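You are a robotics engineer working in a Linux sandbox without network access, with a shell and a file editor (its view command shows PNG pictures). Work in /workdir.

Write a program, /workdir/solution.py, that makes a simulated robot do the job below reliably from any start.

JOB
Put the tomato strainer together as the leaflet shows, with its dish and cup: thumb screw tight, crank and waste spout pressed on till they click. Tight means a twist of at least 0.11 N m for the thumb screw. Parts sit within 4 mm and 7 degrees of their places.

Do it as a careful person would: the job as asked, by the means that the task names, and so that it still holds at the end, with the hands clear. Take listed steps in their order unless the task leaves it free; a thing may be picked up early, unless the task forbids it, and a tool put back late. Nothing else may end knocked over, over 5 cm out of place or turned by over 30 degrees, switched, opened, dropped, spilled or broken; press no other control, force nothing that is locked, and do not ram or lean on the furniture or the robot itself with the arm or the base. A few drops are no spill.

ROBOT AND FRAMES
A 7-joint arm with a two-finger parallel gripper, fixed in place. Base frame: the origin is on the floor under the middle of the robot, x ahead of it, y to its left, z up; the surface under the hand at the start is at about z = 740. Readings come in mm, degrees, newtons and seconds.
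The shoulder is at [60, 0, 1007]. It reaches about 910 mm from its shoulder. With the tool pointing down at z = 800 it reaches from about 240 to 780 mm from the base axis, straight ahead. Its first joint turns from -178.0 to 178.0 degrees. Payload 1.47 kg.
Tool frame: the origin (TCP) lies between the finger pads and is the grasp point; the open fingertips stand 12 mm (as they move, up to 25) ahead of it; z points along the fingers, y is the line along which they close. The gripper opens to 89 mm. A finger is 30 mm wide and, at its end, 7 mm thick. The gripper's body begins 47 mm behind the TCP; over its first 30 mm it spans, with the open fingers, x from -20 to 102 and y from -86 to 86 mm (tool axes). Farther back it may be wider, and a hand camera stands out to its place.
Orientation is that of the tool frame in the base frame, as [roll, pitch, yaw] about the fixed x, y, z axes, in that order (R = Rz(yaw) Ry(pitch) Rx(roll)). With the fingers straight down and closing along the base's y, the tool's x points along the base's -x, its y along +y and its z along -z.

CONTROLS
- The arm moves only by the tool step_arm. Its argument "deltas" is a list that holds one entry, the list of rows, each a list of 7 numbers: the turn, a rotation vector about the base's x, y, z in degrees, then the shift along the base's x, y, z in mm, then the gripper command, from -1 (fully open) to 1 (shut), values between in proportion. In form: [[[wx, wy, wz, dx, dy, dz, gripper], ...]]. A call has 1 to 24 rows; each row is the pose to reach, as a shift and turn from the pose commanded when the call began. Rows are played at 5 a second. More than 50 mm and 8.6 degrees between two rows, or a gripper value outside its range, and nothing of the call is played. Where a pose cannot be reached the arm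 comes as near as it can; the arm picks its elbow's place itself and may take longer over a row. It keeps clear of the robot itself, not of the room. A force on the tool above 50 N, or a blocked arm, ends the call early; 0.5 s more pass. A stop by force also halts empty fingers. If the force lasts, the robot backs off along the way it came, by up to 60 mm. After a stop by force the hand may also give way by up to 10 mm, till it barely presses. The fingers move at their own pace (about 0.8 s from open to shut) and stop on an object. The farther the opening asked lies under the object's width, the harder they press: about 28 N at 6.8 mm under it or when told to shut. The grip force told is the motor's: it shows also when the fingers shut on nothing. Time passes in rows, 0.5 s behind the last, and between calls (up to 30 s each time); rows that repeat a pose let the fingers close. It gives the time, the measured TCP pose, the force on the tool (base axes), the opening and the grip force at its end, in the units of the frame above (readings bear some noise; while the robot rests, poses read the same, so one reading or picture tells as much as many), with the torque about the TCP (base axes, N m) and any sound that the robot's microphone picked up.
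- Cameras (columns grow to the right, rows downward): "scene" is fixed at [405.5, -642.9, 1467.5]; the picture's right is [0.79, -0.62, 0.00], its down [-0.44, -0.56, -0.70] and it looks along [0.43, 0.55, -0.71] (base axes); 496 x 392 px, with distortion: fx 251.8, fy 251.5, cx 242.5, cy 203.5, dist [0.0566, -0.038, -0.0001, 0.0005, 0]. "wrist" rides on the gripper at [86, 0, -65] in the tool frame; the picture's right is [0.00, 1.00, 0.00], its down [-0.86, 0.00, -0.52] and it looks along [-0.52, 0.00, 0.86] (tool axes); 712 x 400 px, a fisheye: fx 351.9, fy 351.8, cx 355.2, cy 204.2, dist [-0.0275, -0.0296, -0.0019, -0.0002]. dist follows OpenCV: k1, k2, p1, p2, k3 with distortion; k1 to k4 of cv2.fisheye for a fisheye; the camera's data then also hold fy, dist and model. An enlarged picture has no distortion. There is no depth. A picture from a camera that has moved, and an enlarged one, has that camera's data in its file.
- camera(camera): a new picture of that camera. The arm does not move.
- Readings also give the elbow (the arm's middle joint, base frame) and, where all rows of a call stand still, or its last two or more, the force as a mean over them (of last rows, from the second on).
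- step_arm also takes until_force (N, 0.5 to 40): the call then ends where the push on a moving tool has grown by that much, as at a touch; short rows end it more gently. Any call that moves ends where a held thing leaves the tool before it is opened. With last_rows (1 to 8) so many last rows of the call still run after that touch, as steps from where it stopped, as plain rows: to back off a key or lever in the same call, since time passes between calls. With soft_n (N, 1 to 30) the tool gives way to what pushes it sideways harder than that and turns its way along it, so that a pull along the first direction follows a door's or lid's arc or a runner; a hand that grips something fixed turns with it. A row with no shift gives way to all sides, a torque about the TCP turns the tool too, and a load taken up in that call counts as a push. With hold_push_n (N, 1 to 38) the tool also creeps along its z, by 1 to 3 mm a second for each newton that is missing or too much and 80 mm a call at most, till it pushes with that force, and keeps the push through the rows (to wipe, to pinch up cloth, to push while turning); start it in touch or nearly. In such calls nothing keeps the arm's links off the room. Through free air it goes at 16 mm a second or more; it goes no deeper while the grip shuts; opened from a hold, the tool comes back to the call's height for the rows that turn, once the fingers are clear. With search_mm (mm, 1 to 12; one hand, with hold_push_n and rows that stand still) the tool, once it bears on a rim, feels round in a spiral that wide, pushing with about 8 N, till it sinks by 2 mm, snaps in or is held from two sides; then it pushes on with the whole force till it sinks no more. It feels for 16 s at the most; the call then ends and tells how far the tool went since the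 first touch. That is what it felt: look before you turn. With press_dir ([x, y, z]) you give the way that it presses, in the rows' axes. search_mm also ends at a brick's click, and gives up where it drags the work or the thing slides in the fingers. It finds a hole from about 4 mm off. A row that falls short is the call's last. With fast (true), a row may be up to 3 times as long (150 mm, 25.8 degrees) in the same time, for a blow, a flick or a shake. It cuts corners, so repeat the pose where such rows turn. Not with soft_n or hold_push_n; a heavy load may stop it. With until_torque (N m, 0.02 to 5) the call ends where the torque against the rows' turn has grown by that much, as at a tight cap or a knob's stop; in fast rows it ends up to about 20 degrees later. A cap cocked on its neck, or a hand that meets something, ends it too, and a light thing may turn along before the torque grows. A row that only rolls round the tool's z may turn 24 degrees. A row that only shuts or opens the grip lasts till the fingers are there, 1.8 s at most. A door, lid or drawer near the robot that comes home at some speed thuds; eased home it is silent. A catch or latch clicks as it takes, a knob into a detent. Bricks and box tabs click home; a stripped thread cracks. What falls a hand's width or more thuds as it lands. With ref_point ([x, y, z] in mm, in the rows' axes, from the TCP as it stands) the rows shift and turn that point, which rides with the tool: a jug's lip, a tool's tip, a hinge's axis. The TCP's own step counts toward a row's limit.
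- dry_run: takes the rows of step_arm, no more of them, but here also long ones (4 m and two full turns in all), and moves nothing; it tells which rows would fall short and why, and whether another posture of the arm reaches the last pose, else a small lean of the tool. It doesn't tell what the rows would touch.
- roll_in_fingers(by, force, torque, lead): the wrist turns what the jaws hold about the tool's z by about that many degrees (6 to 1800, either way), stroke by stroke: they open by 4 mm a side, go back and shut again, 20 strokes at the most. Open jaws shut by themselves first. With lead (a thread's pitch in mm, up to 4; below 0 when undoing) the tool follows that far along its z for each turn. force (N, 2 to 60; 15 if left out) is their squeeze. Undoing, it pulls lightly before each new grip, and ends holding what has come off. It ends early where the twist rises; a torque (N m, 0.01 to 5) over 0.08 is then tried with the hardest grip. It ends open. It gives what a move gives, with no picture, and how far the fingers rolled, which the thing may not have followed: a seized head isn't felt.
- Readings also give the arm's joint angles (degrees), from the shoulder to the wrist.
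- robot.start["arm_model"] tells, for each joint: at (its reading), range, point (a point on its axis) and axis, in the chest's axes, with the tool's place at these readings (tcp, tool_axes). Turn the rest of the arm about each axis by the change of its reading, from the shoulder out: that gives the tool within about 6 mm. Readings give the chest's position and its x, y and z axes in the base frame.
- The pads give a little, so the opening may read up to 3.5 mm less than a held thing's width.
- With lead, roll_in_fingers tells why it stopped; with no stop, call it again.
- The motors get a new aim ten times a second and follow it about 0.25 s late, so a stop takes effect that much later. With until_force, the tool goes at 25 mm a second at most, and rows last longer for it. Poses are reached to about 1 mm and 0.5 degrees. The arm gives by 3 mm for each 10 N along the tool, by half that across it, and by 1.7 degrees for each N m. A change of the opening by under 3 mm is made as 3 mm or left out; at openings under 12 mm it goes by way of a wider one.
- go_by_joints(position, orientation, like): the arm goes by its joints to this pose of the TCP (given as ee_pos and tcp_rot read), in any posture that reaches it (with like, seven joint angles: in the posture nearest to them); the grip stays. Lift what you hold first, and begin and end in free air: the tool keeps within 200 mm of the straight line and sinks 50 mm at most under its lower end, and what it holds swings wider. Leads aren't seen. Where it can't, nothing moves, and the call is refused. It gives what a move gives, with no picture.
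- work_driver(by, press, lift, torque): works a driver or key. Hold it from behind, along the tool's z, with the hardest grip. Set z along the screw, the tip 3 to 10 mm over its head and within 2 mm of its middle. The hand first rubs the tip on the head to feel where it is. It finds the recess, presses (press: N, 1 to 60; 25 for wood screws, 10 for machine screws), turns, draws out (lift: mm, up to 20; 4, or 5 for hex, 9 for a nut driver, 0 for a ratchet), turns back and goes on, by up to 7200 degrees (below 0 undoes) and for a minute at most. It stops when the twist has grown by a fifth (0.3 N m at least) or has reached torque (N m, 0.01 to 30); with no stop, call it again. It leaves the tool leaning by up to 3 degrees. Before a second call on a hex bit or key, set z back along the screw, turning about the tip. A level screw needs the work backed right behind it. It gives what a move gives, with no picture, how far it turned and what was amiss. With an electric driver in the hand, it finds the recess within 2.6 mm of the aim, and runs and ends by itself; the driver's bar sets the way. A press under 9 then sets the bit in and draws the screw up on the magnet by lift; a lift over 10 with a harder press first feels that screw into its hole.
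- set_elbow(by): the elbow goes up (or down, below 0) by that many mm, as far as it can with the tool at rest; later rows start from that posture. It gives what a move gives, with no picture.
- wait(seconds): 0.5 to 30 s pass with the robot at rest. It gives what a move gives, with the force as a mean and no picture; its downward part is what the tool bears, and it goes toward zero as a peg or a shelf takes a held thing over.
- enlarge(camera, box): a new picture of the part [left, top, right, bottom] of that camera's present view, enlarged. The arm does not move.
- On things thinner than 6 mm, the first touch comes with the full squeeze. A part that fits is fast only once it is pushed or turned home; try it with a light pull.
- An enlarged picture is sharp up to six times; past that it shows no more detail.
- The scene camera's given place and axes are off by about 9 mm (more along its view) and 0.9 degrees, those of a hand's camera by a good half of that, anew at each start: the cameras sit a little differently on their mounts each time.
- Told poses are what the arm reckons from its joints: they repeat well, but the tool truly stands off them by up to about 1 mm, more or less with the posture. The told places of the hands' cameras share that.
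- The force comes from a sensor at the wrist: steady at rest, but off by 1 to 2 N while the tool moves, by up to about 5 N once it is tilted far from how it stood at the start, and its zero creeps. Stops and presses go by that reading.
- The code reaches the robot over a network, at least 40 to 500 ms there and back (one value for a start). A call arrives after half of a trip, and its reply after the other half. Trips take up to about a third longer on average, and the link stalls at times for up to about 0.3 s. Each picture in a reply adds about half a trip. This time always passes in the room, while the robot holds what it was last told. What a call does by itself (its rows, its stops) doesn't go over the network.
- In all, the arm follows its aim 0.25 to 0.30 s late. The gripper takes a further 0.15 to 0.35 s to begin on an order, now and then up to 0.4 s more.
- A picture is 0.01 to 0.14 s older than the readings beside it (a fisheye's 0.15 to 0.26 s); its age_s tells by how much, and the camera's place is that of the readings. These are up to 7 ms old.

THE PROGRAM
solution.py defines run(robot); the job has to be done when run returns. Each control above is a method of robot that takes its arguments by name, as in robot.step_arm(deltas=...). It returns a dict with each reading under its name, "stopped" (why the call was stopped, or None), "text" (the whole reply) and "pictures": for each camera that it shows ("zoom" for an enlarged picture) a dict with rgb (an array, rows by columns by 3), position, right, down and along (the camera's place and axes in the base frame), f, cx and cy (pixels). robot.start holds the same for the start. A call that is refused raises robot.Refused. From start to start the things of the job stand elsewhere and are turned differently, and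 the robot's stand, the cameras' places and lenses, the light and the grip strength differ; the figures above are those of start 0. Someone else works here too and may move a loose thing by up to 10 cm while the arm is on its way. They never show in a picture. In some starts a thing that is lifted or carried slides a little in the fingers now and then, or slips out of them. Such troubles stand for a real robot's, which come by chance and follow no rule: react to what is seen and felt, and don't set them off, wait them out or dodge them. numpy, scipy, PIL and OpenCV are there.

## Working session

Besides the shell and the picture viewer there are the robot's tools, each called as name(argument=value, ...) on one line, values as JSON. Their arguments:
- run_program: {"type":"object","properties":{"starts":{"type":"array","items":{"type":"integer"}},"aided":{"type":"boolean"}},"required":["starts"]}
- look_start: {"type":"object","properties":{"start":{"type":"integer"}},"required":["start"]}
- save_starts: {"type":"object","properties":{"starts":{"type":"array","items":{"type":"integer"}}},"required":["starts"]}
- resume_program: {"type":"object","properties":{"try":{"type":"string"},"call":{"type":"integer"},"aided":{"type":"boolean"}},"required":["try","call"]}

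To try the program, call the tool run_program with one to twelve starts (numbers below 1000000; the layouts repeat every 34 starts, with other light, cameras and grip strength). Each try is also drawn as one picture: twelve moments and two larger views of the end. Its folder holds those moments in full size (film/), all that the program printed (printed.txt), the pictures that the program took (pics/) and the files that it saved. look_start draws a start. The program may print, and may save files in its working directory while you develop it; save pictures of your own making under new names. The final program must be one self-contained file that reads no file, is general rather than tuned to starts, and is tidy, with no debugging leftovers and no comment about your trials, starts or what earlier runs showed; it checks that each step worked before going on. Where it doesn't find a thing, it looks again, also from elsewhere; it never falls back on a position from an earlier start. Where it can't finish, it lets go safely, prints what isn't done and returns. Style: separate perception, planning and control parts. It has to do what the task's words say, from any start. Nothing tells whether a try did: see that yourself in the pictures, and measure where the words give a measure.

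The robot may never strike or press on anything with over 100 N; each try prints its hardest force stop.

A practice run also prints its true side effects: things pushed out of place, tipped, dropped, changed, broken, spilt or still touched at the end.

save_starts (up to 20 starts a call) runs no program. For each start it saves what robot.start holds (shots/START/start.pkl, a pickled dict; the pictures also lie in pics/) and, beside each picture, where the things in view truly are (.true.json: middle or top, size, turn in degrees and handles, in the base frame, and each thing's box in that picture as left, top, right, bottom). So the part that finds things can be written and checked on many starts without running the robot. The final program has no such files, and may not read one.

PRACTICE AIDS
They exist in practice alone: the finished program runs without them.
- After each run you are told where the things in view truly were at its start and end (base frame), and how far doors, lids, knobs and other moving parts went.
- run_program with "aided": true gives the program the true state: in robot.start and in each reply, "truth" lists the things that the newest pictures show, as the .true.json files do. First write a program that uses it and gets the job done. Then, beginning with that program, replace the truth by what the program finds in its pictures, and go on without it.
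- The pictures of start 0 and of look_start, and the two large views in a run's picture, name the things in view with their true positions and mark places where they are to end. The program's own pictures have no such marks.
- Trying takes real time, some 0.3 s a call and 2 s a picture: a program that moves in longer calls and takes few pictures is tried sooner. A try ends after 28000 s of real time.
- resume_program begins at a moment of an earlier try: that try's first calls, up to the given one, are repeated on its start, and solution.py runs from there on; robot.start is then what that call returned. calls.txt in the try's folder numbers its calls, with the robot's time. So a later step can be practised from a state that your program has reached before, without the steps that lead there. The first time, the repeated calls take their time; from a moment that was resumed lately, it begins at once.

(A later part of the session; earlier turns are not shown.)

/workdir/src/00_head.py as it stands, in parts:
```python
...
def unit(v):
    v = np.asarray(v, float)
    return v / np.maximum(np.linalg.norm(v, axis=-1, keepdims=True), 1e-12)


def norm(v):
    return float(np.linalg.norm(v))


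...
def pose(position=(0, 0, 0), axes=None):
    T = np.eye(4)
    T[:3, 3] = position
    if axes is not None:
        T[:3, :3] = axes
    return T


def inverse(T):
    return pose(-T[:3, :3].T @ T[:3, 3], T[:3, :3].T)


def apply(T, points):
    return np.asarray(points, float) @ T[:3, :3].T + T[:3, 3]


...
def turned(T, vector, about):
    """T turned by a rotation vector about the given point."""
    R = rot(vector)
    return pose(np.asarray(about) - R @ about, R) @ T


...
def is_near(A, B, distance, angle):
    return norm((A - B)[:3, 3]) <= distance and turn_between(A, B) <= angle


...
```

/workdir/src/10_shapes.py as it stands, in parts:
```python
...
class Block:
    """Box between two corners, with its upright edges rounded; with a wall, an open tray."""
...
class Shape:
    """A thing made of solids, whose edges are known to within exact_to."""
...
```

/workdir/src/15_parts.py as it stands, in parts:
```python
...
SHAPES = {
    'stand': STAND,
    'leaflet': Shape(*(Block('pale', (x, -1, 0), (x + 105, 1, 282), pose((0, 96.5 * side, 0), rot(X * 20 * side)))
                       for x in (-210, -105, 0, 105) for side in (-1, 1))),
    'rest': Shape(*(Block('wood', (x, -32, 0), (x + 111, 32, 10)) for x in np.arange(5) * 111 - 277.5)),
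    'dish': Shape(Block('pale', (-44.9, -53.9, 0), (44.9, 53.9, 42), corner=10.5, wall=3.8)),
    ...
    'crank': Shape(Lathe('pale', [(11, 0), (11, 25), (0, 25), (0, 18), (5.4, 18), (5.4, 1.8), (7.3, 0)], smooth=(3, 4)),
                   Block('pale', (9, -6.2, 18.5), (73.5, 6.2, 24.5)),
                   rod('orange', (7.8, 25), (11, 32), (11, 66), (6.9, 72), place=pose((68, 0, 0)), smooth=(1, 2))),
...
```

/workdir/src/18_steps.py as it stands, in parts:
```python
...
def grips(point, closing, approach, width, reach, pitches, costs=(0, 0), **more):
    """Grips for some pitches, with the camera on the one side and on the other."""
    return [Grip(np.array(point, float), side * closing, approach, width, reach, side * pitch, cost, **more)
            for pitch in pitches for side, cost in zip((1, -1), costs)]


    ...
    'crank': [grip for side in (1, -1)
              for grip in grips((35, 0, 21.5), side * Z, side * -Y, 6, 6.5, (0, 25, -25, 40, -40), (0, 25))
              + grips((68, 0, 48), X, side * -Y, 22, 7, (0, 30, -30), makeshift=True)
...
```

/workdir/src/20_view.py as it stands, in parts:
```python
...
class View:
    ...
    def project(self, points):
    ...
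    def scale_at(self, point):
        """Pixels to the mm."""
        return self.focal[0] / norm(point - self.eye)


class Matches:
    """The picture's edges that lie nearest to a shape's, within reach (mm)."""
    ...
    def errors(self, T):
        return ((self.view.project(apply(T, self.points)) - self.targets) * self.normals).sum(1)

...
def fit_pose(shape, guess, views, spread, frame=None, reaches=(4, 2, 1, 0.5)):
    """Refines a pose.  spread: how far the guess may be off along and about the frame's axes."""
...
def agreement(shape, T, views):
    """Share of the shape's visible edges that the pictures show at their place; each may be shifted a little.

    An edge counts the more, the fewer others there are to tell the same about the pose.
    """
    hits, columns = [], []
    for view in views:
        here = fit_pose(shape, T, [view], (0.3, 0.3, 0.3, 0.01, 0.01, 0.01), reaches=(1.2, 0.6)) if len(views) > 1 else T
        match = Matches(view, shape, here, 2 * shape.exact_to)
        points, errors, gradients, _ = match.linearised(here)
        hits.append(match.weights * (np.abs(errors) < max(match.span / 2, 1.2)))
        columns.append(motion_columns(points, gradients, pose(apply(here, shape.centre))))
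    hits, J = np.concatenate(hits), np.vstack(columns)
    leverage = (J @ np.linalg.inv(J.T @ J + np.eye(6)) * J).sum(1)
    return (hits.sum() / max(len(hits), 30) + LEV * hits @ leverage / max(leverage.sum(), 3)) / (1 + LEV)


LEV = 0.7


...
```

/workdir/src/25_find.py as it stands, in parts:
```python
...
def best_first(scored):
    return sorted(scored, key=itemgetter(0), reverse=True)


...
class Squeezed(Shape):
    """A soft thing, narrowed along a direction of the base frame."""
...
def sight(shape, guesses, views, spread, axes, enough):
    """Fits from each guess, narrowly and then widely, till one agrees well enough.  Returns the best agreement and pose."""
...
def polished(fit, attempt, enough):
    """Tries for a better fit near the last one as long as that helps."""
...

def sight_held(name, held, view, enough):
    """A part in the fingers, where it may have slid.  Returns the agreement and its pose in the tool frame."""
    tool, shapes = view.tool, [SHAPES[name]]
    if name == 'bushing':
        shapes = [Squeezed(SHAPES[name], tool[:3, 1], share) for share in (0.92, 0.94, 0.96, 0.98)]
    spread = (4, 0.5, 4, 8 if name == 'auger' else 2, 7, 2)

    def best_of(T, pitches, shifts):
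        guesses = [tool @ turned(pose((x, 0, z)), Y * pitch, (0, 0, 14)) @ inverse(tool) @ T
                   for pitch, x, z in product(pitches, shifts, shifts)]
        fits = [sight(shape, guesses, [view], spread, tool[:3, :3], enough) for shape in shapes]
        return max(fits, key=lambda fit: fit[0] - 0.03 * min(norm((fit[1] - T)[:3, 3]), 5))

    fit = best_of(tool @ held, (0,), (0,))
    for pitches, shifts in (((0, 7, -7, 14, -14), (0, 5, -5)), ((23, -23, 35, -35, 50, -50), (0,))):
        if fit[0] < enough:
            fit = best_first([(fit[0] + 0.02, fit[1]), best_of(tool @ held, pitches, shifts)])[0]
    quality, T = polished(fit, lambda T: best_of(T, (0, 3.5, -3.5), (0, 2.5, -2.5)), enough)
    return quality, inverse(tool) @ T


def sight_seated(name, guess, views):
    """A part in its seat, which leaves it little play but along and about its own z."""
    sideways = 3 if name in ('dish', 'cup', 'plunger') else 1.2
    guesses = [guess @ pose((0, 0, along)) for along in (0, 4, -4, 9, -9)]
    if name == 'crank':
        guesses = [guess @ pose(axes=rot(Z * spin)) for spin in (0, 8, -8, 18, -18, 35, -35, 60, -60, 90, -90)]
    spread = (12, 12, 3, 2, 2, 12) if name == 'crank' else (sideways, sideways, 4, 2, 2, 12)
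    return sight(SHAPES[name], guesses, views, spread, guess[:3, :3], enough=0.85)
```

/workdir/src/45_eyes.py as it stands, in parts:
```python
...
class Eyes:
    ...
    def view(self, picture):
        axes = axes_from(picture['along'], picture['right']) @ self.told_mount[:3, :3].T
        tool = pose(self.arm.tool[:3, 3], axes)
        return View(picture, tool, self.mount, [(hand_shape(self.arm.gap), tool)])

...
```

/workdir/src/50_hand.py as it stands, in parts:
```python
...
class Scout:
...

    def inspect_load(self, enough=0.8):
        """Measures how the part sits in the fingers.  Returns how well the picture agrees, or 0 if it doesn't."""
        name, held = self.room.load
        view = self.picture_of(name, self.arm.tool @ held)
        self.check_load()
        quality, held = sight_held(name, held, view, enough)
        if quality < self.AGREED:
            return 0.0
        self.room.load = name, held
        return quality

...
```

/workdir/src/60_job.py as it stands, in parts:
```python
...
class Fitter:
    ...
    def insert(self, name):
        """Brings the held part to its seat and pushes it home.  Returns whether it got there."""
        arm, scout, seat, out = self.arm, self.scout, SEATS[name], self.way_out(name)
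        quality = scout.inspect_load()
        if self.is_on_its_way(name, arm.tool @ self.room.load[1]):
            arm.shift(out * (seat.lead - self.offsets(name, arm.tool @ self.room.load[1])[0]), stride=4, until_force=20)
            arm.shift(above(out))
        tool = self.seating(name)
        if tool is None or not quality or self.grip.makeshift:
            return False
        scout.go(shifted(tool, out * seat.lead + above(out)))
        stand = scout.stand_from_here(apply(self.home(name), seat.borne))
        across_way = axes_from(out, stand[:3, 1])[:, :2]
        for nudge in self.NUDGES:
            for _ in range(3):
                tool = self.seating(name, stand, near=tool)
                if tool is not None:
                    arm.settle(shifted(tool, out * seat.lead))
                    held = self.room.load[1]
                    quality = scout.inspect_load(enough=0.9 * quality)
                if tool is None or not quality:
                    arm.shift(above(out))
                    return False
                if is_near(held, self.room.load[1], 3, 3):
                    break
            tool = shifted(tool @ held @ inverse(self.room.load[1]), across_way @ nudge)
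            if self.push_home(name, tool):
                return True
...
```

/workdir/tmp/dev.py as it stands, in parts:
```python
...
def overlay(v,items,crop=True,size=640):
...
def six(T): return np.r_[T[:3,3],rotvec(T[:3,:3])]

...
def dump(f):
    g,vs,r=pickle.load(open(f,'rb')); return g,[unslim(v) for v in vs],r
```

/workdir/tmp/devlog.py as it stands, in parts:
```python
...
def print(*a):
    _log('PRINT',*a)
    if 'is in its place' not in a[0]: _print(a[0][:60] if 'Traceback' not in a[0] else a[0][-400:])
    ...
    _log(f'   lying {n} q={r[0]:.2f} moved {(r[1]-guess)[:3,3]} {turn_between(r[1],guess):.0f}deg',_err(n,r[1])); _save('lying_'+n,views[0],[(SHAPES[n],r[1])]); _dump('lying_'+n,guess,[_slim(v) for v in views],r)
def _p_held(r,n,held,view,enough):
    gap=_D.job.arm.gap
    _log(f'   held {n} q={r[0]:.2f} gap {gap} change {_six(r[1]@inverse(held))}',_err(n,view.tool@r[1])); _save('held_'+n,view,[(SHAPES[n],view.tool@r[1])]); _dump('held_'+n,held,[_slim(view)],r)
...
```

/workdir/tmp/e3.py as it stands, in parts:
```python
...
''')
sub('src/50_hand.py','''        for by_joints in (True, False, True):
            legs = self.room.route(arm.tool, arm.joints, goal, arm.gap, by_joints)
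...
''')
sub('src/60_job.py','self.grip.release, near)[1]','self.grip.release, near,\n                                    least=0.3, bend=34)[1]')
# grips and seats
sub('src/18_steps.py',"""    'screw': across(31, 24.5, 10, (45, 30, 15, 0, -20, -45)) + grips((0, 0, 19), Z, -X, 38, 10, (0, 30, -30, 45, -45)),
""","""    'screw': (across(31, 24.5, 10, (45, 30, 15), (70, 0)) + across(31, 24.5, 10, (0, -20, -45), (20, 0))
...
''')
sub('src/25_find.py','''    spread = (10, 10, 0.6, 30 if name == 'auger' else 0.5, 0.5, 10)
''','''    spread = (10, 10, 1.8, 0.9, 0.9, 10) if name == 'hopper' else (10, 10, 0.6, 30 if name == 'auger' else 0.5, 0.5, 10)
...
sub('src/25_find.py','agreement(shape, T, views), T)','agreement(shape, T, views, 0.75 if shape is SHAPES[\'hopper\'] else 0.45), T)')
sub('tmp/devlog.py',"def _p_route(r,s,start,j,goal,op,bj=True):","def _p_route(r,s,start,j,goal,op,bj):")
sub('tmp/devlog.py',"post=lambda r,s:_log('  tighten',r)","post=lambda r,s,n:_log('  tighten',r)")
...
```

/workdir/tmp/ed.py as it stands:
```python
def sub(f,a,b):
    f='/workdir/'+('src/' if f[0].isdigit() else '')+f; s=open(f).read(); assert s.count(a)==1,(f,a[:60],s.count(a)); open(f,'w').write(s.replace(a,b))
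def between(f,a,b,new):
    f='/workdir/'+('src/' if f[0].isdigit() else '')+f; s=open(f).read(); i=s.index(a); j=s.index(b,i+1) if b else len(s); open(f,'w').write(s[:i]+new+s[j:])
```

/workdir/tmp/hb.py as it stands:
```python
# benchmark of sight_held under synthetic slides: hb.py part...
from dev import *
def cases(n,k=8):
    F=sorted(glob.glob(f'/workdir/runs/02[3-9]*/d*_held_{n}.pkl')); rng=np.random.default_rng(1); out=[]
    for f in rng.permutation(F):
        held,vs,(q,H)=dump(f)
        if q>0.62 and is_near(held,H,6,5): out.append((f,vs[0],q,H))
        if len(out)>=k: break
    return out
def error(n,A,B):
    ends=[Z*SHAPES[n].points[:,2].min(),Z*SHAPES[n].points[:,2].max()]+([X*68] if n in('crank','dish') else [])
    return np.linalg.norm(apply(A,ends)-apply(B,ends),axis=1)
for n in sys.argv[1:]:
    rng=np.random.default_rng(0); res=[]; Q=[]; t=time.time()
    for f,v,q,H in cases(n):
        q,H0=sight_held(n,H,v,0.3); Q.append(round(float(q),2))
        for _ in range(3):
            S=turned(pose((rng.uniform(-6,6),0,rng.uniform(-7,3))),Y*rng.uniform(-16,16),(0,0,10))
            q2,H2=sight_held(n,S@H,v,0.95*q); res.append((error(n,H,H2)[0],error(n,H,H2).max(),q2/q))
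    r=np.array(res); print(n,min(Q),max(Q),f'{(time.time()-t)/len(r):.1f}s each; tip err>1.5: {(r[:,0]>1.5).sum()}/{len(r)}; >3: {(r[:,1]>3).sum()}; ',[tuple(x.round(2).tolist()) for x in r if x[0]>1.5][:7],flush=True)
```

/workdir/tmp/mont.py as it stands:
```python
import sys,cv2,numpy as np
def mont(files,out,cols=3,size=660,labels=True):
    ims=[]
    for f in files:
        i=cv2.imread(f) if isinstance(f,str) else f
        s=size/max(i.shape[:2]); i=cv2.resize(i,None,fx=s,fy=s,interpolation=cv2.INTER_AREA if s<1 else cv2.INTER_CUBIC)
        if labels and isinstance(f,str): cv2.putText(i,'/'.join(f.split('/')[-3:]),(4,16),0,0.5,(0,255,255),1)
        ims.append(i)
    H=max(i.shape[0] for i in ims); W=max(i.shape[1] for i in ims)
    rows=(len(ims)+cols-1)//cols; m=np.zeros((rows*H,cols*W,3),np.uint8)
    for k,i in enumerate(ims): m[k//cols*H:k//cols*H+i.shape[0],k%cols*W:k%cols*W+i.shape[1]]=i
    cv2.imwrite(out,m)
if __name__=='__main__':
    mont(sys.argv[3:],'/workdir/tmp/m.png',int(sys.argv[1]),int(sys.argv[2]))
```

View /workdir/tmp/m.png

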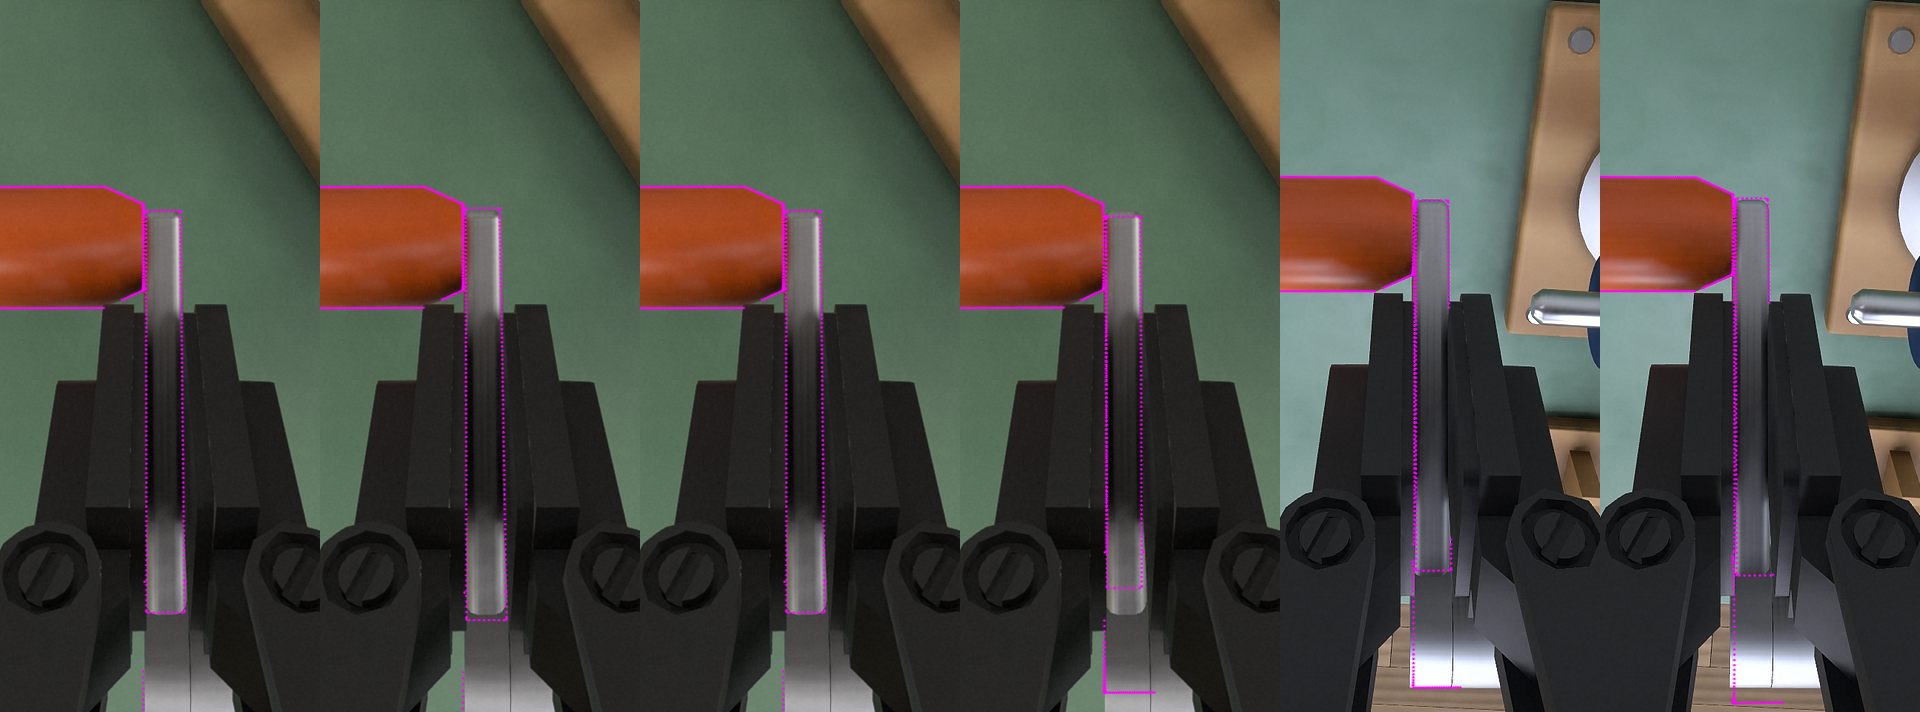

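```bash
cd /workdir/tmp && python3 - <<'E'
from ed import *
between('25_find.py','def sight_held','def sight_seated','''def sight_held(name, held, view):
    """A part in the fingers, where it may have slid.  Returns the agreement and its pose in the tool frame."""
    tool, shapes = view.tool, [SHAPES[name]]
    if name == 'bushing':
        shapes = [Squeezed(SHAPES[name], tool[:3, 1], share) for share in (0.92, 0.94, 0.96, 0.98)]
    spread = (4, 0.5, 4, 8 if name == 'auger' else 2, 7, 2)

    def best_of(T, pitches, shifts):
        guesses = [tool @ turned(pose((x, 0, z)), Y * pitch, (0, 0, 14)) @ inverse(tool) @ T
                   for pitch, x, z in product(pitches, shifts, shifts)]
        fits = [sight(shape, guesses, [view], spread, tool[:3, :3], enough=1) for shape in shapes]
        return max(fits, key=lambda fit: fit[0] - 0.03 * min(norm((fit[1] - T)[:3, 3]), 5))

    fit = best_of(tool @ held, (0,), (0,))
    if fit[0] < 0.65 or not is_near(fit[1], tool @ held, 2, 2.5):
        fit = best_first([(fit[0] + 0.01, fit[1]), best_of(tool @ held, (0, 7, -7, 14, -14), (0, 5, -5))])[0]
        if fit[0] < 0.65:
            fit = best_first([fit, best_of(tool @ held, (23, -23, 35, -35, 50, -50), (0, 6, -6))])[0]
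        fit = polished(fit, lambda T: best_of(T, (0, 3.5, -3.5), (0, 2.5, -2.5)), enough=1)
    return fit[0], inverse(tool) @ fit[1]


''')
sub('20_view.py',"LEV * hits @ leverage / max(leverage.sum(), 3)) / (1 + LEV)\n\n\nLEV = 0.7\n","hits @ leverage / max(leverage.sum(), 3)) / 2\n")
sub('50_hand.py','def inspect_load(self, enough=0.8):','def inspect_load(self):')
sub('50_hand.py','sight_held(name, held, view, enough)','sight_held(name, held, view)')
sub('60_job.py','scout.inspect_load(enough=0.9 * quality)','scout.inspect_load()')
sub('tmp/hb.py','sight_held(n,H,v,0.3)','sight_held(n,H,v)')
sub('tmp/hb.py','sight_held(n,S@H,v,0.95*q); res.append((error(n,H,H2)[0],error(n,H,H2).max()','sight_held(n,S@H,v); res.append((error(n,H0,H2)[0],error(n,H0,H2).max()')
sub('tmp/devlog.py','def _p_held(r,n,held,view,enough):','def _p_held(r,n,held,view):')
E
export OMP_NUM_THREADS=1; (python3 hb.py auger screen screw dish > o1.txt 2>&1 & python3 hb.py  crank spout hopper plunger cup > o2.txt 2>&1; wait); cat o1.txt o2.txt
```

```text
auger 0.71 0.79 5.6s each; tip err>1.5: 0/24; >3: 0;  []
screen 0.8 0.88 5.9s each; tip err>1.5: 0/24; >3: 0;  []
screw 0.73 0.95 4.2s each; tip err>1.5: 0/24; >3: 0;  []
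dish 0.78 0.92 3.3s each; tip err>1.5: 4/24; >3: 1;  [(1.67, 1.81, 1.09), (1.69, 1.83, 1.09), (2.52, 3.13, 0.81), (2.3, 2.33, 1.03)]
crank 0.83 0.93 4.1s each; tip err>1.5: 10/24; >3: 7;  [(1.68, 1.88, 1.03), (8.1, 8.15, 1.0), (1.95, 2.04, 1.01), (1.79, 1.96, 1.01), (4.19, 4.19, 1.03), (4.17, 4.17, 1.04), (4.18, 4.18, 1.03)]
spout 0.92 0.98 3.9s each; tip err>1.5: 0/24; >3: 0;  []
hopper 0.79 0.91 3.1s each; tip err>1.5: 0/24; >3: 0;  []
plunger 0.86 0.96 4.6s each; tip err>1.5: 0/24; >3: 0;  []
cup 0.93 0.96 3.8s each; tip err>1.5: 1/24; >3: 0;  [(2.27, 2.62, 0.69)]
```

```bash
cd /workdir/tmp && cat > hb2.py <<'E'
import sys; a=sys.argv[1:]; sys.argv=sys.argv[:1]
from hb import *
n=a[0]; ims=[]
for f,v,q,H in cases(n):
    q,H0=sight_held(n,H,v)
    q2,H2=sight_held(n,pose((3,0,-3))@H,v)
    print(f[14:],f'{q:.2f} {q2:.2f}',six(H2@inverse(H0)),error(n,H0,H2),v.size,H0[:3,0].round(2))
    if error(n,H0,H2)[0]>3 and len(ims)<4:
        for k,T in enumerate((H0,H2)):
            im=overlay(v,[(SHAPES[n],v.tool@T)],False,1000); c=int(v.project(apply(v.tool@T,(35,0,21.5)))[0,0]*1000/712); ims.append(im[200:,max(c-180,0):c+180])
cv2.imwrite('m.png',np.hstack(ims)[:,:1920])
E
OMP_NUM_THREADS=1 python3 hb2.py crank
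```

```text
023_start9/d0237_held_crank.pkl 0.93 0.97 [ 0.75 -0.01 -0.28 -0.01 -1.08 -0.02] [1.28 1.26 0.02] [712 712] [ 0.75 -0.    0.67]
023_start3/d0336_held_crank.pkl 0.88 0.89 [ 0.01 -0.   -0.03 -0.03  0.03 -0.04] [0.04 0.03 0.07] [712 712] [ 0.76 -0.    0.65]
024_start3/d0326_held_crank.pkl 0.86 0.87 [ 0.09  0.05  0.09  0.15 -0.26  0.07] [0.09 0.27 0.25] [712 712] [ 0.75 -0.    0.66]
023_start5/d0393_held_crank.pkl 0.84 0.85 [ 0.01  0.   -0.02 -0.02  0.01 -0.  ] [0.03 0.01 0.03] [712 712] [1. 0. 0.]
024_start3/d0346_held_crank.pkl 0.85 0.86 [ 0.01 -0.   -0.02 -0.02  0.02 -0.03] [0.03 0.02 0.05] [712 712] [ 0.76 -0.    0.65]
023_start5/d0407_held_crank.pkl 0.83 0.86 [-1.02 -0.05  2.05  0.06  3.47  0.15] [4.17 4.08 0.09] [712 712] [1.   0.   0.01]
023_start8/d0309_held_crank.pkl 0.86 0.90 [ 0.06  0.02 -0.08 -0.11  0.04 -0.08] [0.17 0.11 0.18] [712 712] [1.   0.   0.01]
023_start8/d0292_held_crank.pkl 0.89 0.94 [-2.12  0.2   5.7  -0.38 10.35 -0.31] [11.69 12.15  0.86] [712 712] [1.   0.   0.01]
```

View /workdir/tmp/m.png

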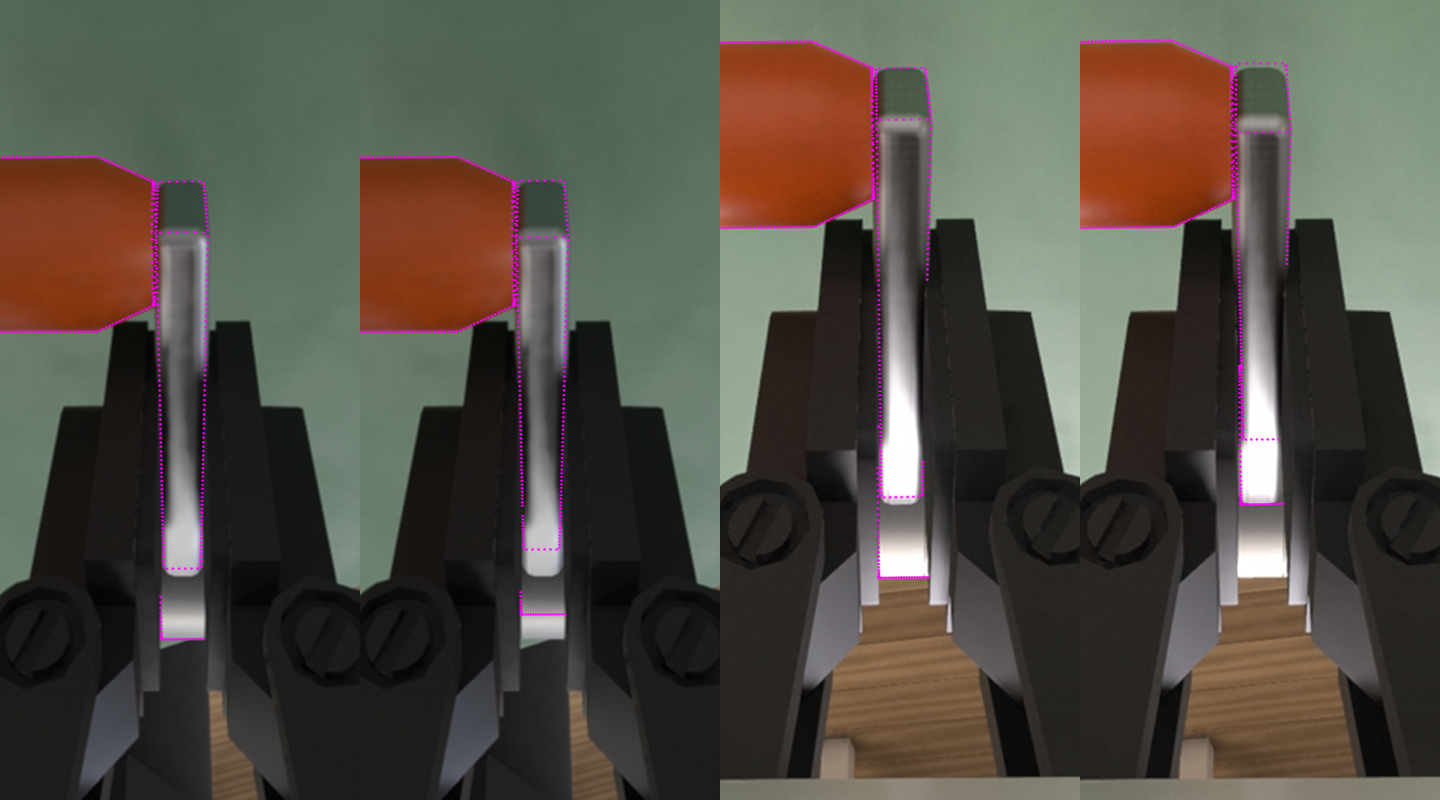

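```bash
cd /workdir/tmp && cat > hb3.py <<'E'
from dev import *
ims=[]
for f in sorted(glob.glob('../runs/02[35]*/d*_seated_crank.pkl'))[::3][:3]+sorted(glob.glob('../runs/025_start10/d*_lying_crank.pkl'))[:1]:
    g,vs,(q,T)=dump(f); im=overlay(vs[-1],[(SHAPES['crank'],T)],True,760); ims.append(cv2.copyMakeBorder(im,0,760-im.shape[0],0,760-im.shape[1],0))
cv2.imwrite('m.png',np.vstack([np.hstack(ims[:2]),np.hstack(ims[2:4])]))
E
python3 hb3.py
```

```text
(no output)
```

View /workdir/tmp/m.png

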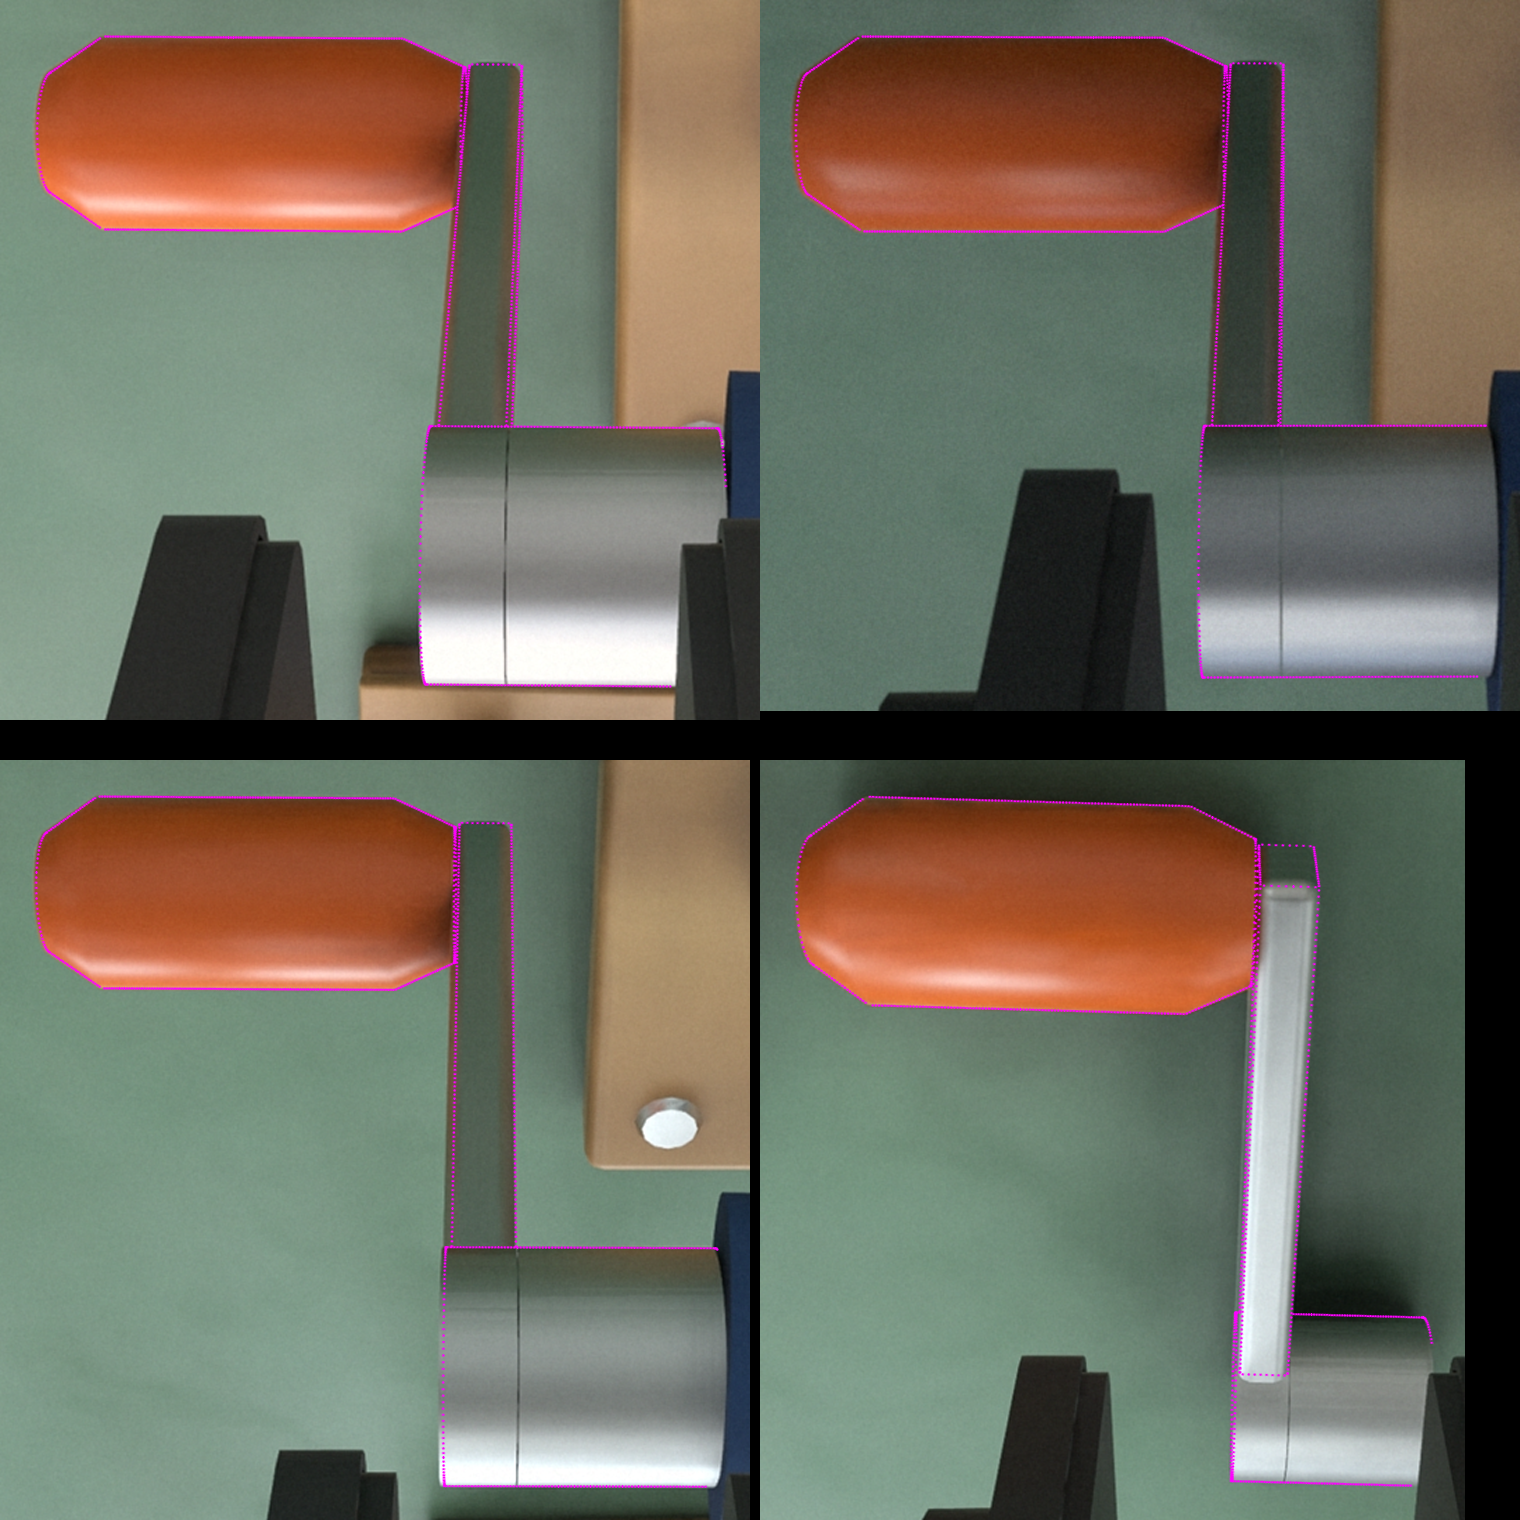

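```bash
cd /workdir/tmp && cat > hb4.py <<'E'
from dev import *
C=[]
for f in sorted(glob.glob('../runs/02[35]*/d*_held_crank.pkl'))[::4]:
    g,vs,(q,H)=dump(f)
    if q>0.75: C.append((vs[0],vs[0].tool@H))
for f in sorted(glob.glob('../runs/02[35]*/d*_lying_crank.pkl'))[::3]:
    g,vs,(q,T)=dump(f)
    if q>0.75 and len(vs)==1: C.append((vs[0],T))
print(len(C))
S=SHAPES['crank'].solids
def make(p): return Shape(S[0],Block('pale',(p[0],-p[2],p[3]),(p[1],p[2],p[4])),S[2])
def score(p):
    sh=make(p); r=[]
    for v,T in C:
        T2=fit_pose(sh,T,[v],(1,1,1,1,1,1),reaches=(1,0.6)); m=Matches(v,sh,T2,1.5); e=m.errors(T2)/v.scale_at(T2[:3,3])
        t=np.abs(m.normals@unit(v.project(apply(T2,(70,0,21)))[0]-v.project(apply(T2,(0,0,21)))[0]))
        r.append(((m.weights*np.exp(-(e/0.5)**2))*(1+3*(t>0.7))).sum()/(1+3*(t>0.7)).sum())
    return np.mean(r)
p=np.array([9,73.5,6.2,18.5,24.5]); best=score(p); print(best)
for step in (0.6,0.3,0.15):
    go=True
    while go:
        go=False
        for i in range(5):
            for s in (1,-1):
                q=p.copy(); q[i]+=s*step; c=score(q)
                if c>best+1e-4: p,best,go=q,c,True
    print(p,best)
E
OMP_NUM_THREADS=1 python3 hb4.py
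```

```text
19
0.8725855743750577
[10.2 73.5  5.6 18.5 25.1] 0.8980354074763577
[10.2 73.8  5.6 18.2 25.1] 0.9091665653878469
[10.2  73.8   5.6  18.35 25.1 ] 0.909503129723657
```

```bash
cd /workdir/tmp && cat > hb5.py <<'E'
import sys; sys.argv=sys.argv[:1]
from hb import *
import dev
S=SHAPES['crank'].solids
C=cases('crank',10)
for p in [(9,73.5,6.2,18.5,24.5),(8.5,73.3,7,18.35,24.8),(8.5,73.6,7,18.35,25),(8.7,73.5,6.75,18.35,24.8)]:
    sh=SHAPES['crank']=Shape(S[0],Block('pale',(p[0],-p[2],p[3]),(p[1],p[2],p[4])),S[2]); out=[]
    for f,v,q,H in C:
        T=v.tool@H; sp=(4,.5,4,2,7,2); a=v.tool[:3,:3]
        q0,T0=sight(sh,[T],[v],sp,a,1)
        wrong=[sight(sh,[T@turned(pose(),Z*d,(68,0,0))],[v],sp,a,1) for d in (-12,-9,-6,-3,3,6,9,12)]
        w=max([q for q,W in wrong if norm((W-T0)[:3,3])>1.5],default=0)
        out.append(f'{q0:.2f}/{q0-w:+.2f}/{norm((T0-T)[:3,3]):.1f}')
    print(p,*out)
E
OMP_NUM_THREADS=1 python3 hb5.py
```

```text
(9, 73.5, 6.2, 18.5, 24.5) 0.93/-0.02/0.2 0.88/-0.01/0.0 0.86/+0.01/0.0 0.84/+0.04/0.1 0.85/-0.01/0.0 0.83/-0.02/0.1 0.86/-0.01/0.1 0.89/-0.04/0.5 0.89/+0.01/0.1 0.82/-0.01/1.1
(8.5, 73.3, 7, 18.35, 24.8) 0.94/+0.03/1.8 0.89/-0.01/0.2 0.88/+0.00/0.2 0.93/+0.04/0.1 0.88/+0.00/0.2 0.95/+0.06/0.1 0.96/+0.02/0.9 0.95/+0.03/0.8 0.89/-0.01/0.3 0.94/+0.06/0.1
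(8.5, 73.6, 7, 18.35, 25) 0.94/+0.09/2.1 0.98/+0.02/0.3 0.97/+0.02/0.3 0.92/+0.04/0.2 0.94/-0.02/0.2 0.94/+0.03/0.2 0.94/+0.02/0.8 0.94/+0.00/0.7 0.97/+0.08/0.3 0.94/+0.03/0.0
(8.7, 73.5, 6.75, 18.35, 24.8) 0.94/-0.00/0.9 0.89/-0.00/0.2 0.88/-0.00/0.2 0.93/+0.06/0.1 0.87/-0.01/0.2 0.94/+0.06/0.1 0.95/+0.01/0.8 0.95/+0.04/0.8 0.89/-0.01/0.3 0.90/+0.02/0.1
```

```bash
cd /workdir/tmp && python3 - <<'E'
from ed import *
sub('15_parts.py',"Block('pale', (9, -6.2, 18.5), (73.5, 6.2, 24.5))","Block('pale', (8.5, -7, 18.35), (73.6, 7, 25))")
sub('18_steps.py',"grips((35, 0, 21.5), side * Z, side * -Y, 6, 6.5,","grips((35, 0, 21.6), side * Z, side * -Y, 6.7, 6.5,")
E
cat > qb.py <<'E'
from dev import *
from collections import defaultdict
R=defaultdict(list)
for f in sorted(glob.glob('../runs/02[35]*/d*_*_*.pkl')):
    kind,n=f[:-4].split('_')[-2:]
    if kind not in('lying','seated','held','any'): continue
    g,vs,(q,T)=dump(f)
    if kind=='lying' and len(vs)>1: continue
    q2=agreement(SHAPES[n],vs[0].tool@T if kind=='held' else T,vs); R[kind,n].append((q,q2))
for k in sorted(R):
    r=np.array(sorted(R[k])); print(*k,len(r),f'mean {r[:,0].mean():.2f}>{r[:,1].mean():.2f} lowest:',' '.join(f'{a:.2f}>{b:.2f}' for a,b in r[np.argsort(r[:,1])[:5]]))
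E
OMP_NUM_THREADS=1 python3 qb.py
```

```text
any crank 4 mean 0.63>0.57 lowest: 0.40>0.37 0.61>0.57 0.64>0.61 0.85>0.74
any dish 2 mean 0.73>0.70 lowest: 0.72>0.69 0.73>0.71
any hopper 2 mean 0.94>0.93 lowest: 0.94>0.92 0.94>0.94
any screw 13 mean 0.60>0.58 lowest: 0.01>0.01 0.01>0.01 0.15>0.15 0.19>0.18 0.78>0.78
held auger 39 mean 0.70>0.70 lowest: 0.45>0.43 0.47>0.45 0.50>0.53 0.53>0.56 0.54>0.56
held bushing 28 mean 0.89>0.63 lowest: 0.89>0.52 0.90>0.52 0.90>0.53 0.88>0.54 0.90>0.56
held crank 44 mean 0.88>0.91 lowest: 0.81>0.81 0.89>0.84 0.96>0.85 0.86>0.88 0.89>0.89
held cup 29 mean 0.95>0.95 lowest: 0.93>0.92 0.93>0.92 0.94>0.93 0.93>0.93 0.93>0.93
held dish 30 mean 0.89>0.86 lowest: 0.79>0.78 0.80>0.79 0.81>0.79 0.85>0.81 0.83>0.82
held hopper 23 mean 0.87>0.86 lowest: 0.78>0.78 0.77>0.78 0.79>0.79 0.81>0.79 0.83>0.83
held plunger 19 mean 0.91>0.90 lowest: 0.86>0.85 0.86>0.85 0.87>0.86 0.88>0.87 0.89>0.88
held screen 32 mean 0.84>0.84 lowest: 0.81>0.81 0.82>0.81 0.81>0.81 0.83>0.82 0.82>0.82
held screw 45 mean 0.79>0.79 lowest: 0.57>0.54 0.57>0.54 0.57>0.55 0.57>0.55 0.58>0.55
held spout 16 mean 0.95>0.96 lowest: 0.92>0.92 0.92>0.92 0.92>0.93 0.94>0.94 0.94>0.94
lying auger 15 mean 0.74>0.75 lowest: 0.57>0.57 0.71>0.73 0.74>0.75 0.74>0.76 0.75>0.76
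lying bushing 13 mean 0.87>0.88 lowest: 0.86>0.86 0.86>0.86 0.86>0.86 0.86>0.86 0.87>0.87
lying crank 22 mean 0.92>0.89 lowest: 0.89>0.84 0.93>0.84 0.89>0.85 0.92>0.85 0.91>0.86
lying cup 14 mean 0.99>0.99 lowest: 0.98>0.98 0.99>0.99 0.99>0.99 0.99>0.99 0.99>0.99
lying dish 19 mean 0.85>0.84 lowest: 0.64>0.70 0.72>0.70 0.73>0.72 0.78>0.77 0.79>0.77
lying hopper 23 mean 0.76>0.83 lowest: 0.35>0.42 0.08>0.45 0.50>0.63 0.60>0.72 0.66>0.80
lying plunger 14 mean 0.94>0.94 lowest: 0.82>0.84 0.90>0.90 0.92>0.92 0.93>0.93 0.93>0.93
lying screen 16 mean 0.84>0.83 lowest: 0.80>0.79 0.82>0.81 0.83>0.81 0.82>0.82 0.83>0.82
lying screw 22 mean 0.82>0.82 lowest: 0.72>0.74 0.73>0.75 0.73>0.75 0.73>0.76 0.77>0.77
lying spout 8 mean 0.99>0.99 lowest: 0.98>0.98 0.99>0.98 0.99>0.98 0.99>0.99 0.99>0.99
seated auger 14 mean 0.70>0.69 lowest: 0.58>0.57 0.61>0.61 0.63>0.63 0.70>0.68 0.70>0.69
seated bushing 13 mean 0.90>0.90 lowest: 0.88>0.88 0.89>0.88 0.89>0.89 0.90>0.89 0.90>0.89
seated crank 11 mean 0.92>0.95 lowest: 0.90>0.88 0.92>0.90 0.93>0.90 0.94>0.93 0.86>0.95
seated cup 14 mean 0.98>0.98 lowest: 0.97>0.96 0.97>0.96 0.97>0.96 0.97>0.97 0.97>0.97
seated dish 15 mean 0.89>0.87 lowest: 0.80>0.74 0.77>0.76 0.79>0.77 0.80>0.80 0.84>0.81
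seated hopper 8 mean 0.84>0.86 lowest: 0.60>0.71 0.62>0.75 0.91>0.88 0.88>0.89 0.92>0.91
seated plunger 10 mean 0.92>0.92 lowest: 0.87>0.85 0.89>0.89 0.92>0.90 0.90>0.90 0.90>0.90
seated screen 28 mean 0.80>0.79 lowest: 0.67>0.68 0.75>0.73 0.74>0.73 0.76>0.73 0.76>0.73
seated screw 26 mean 0.87>0.87 lowest: 0.76>0.77 0.79>0.80 0.81>0.80 0.83>0.82 0.82>0.82
seated spout 8 mean 0.99>0.99 lowest: 0.99>0.98 0.99>0.99 0.99>0.99 0.99>0.99 0.99>0.99
```

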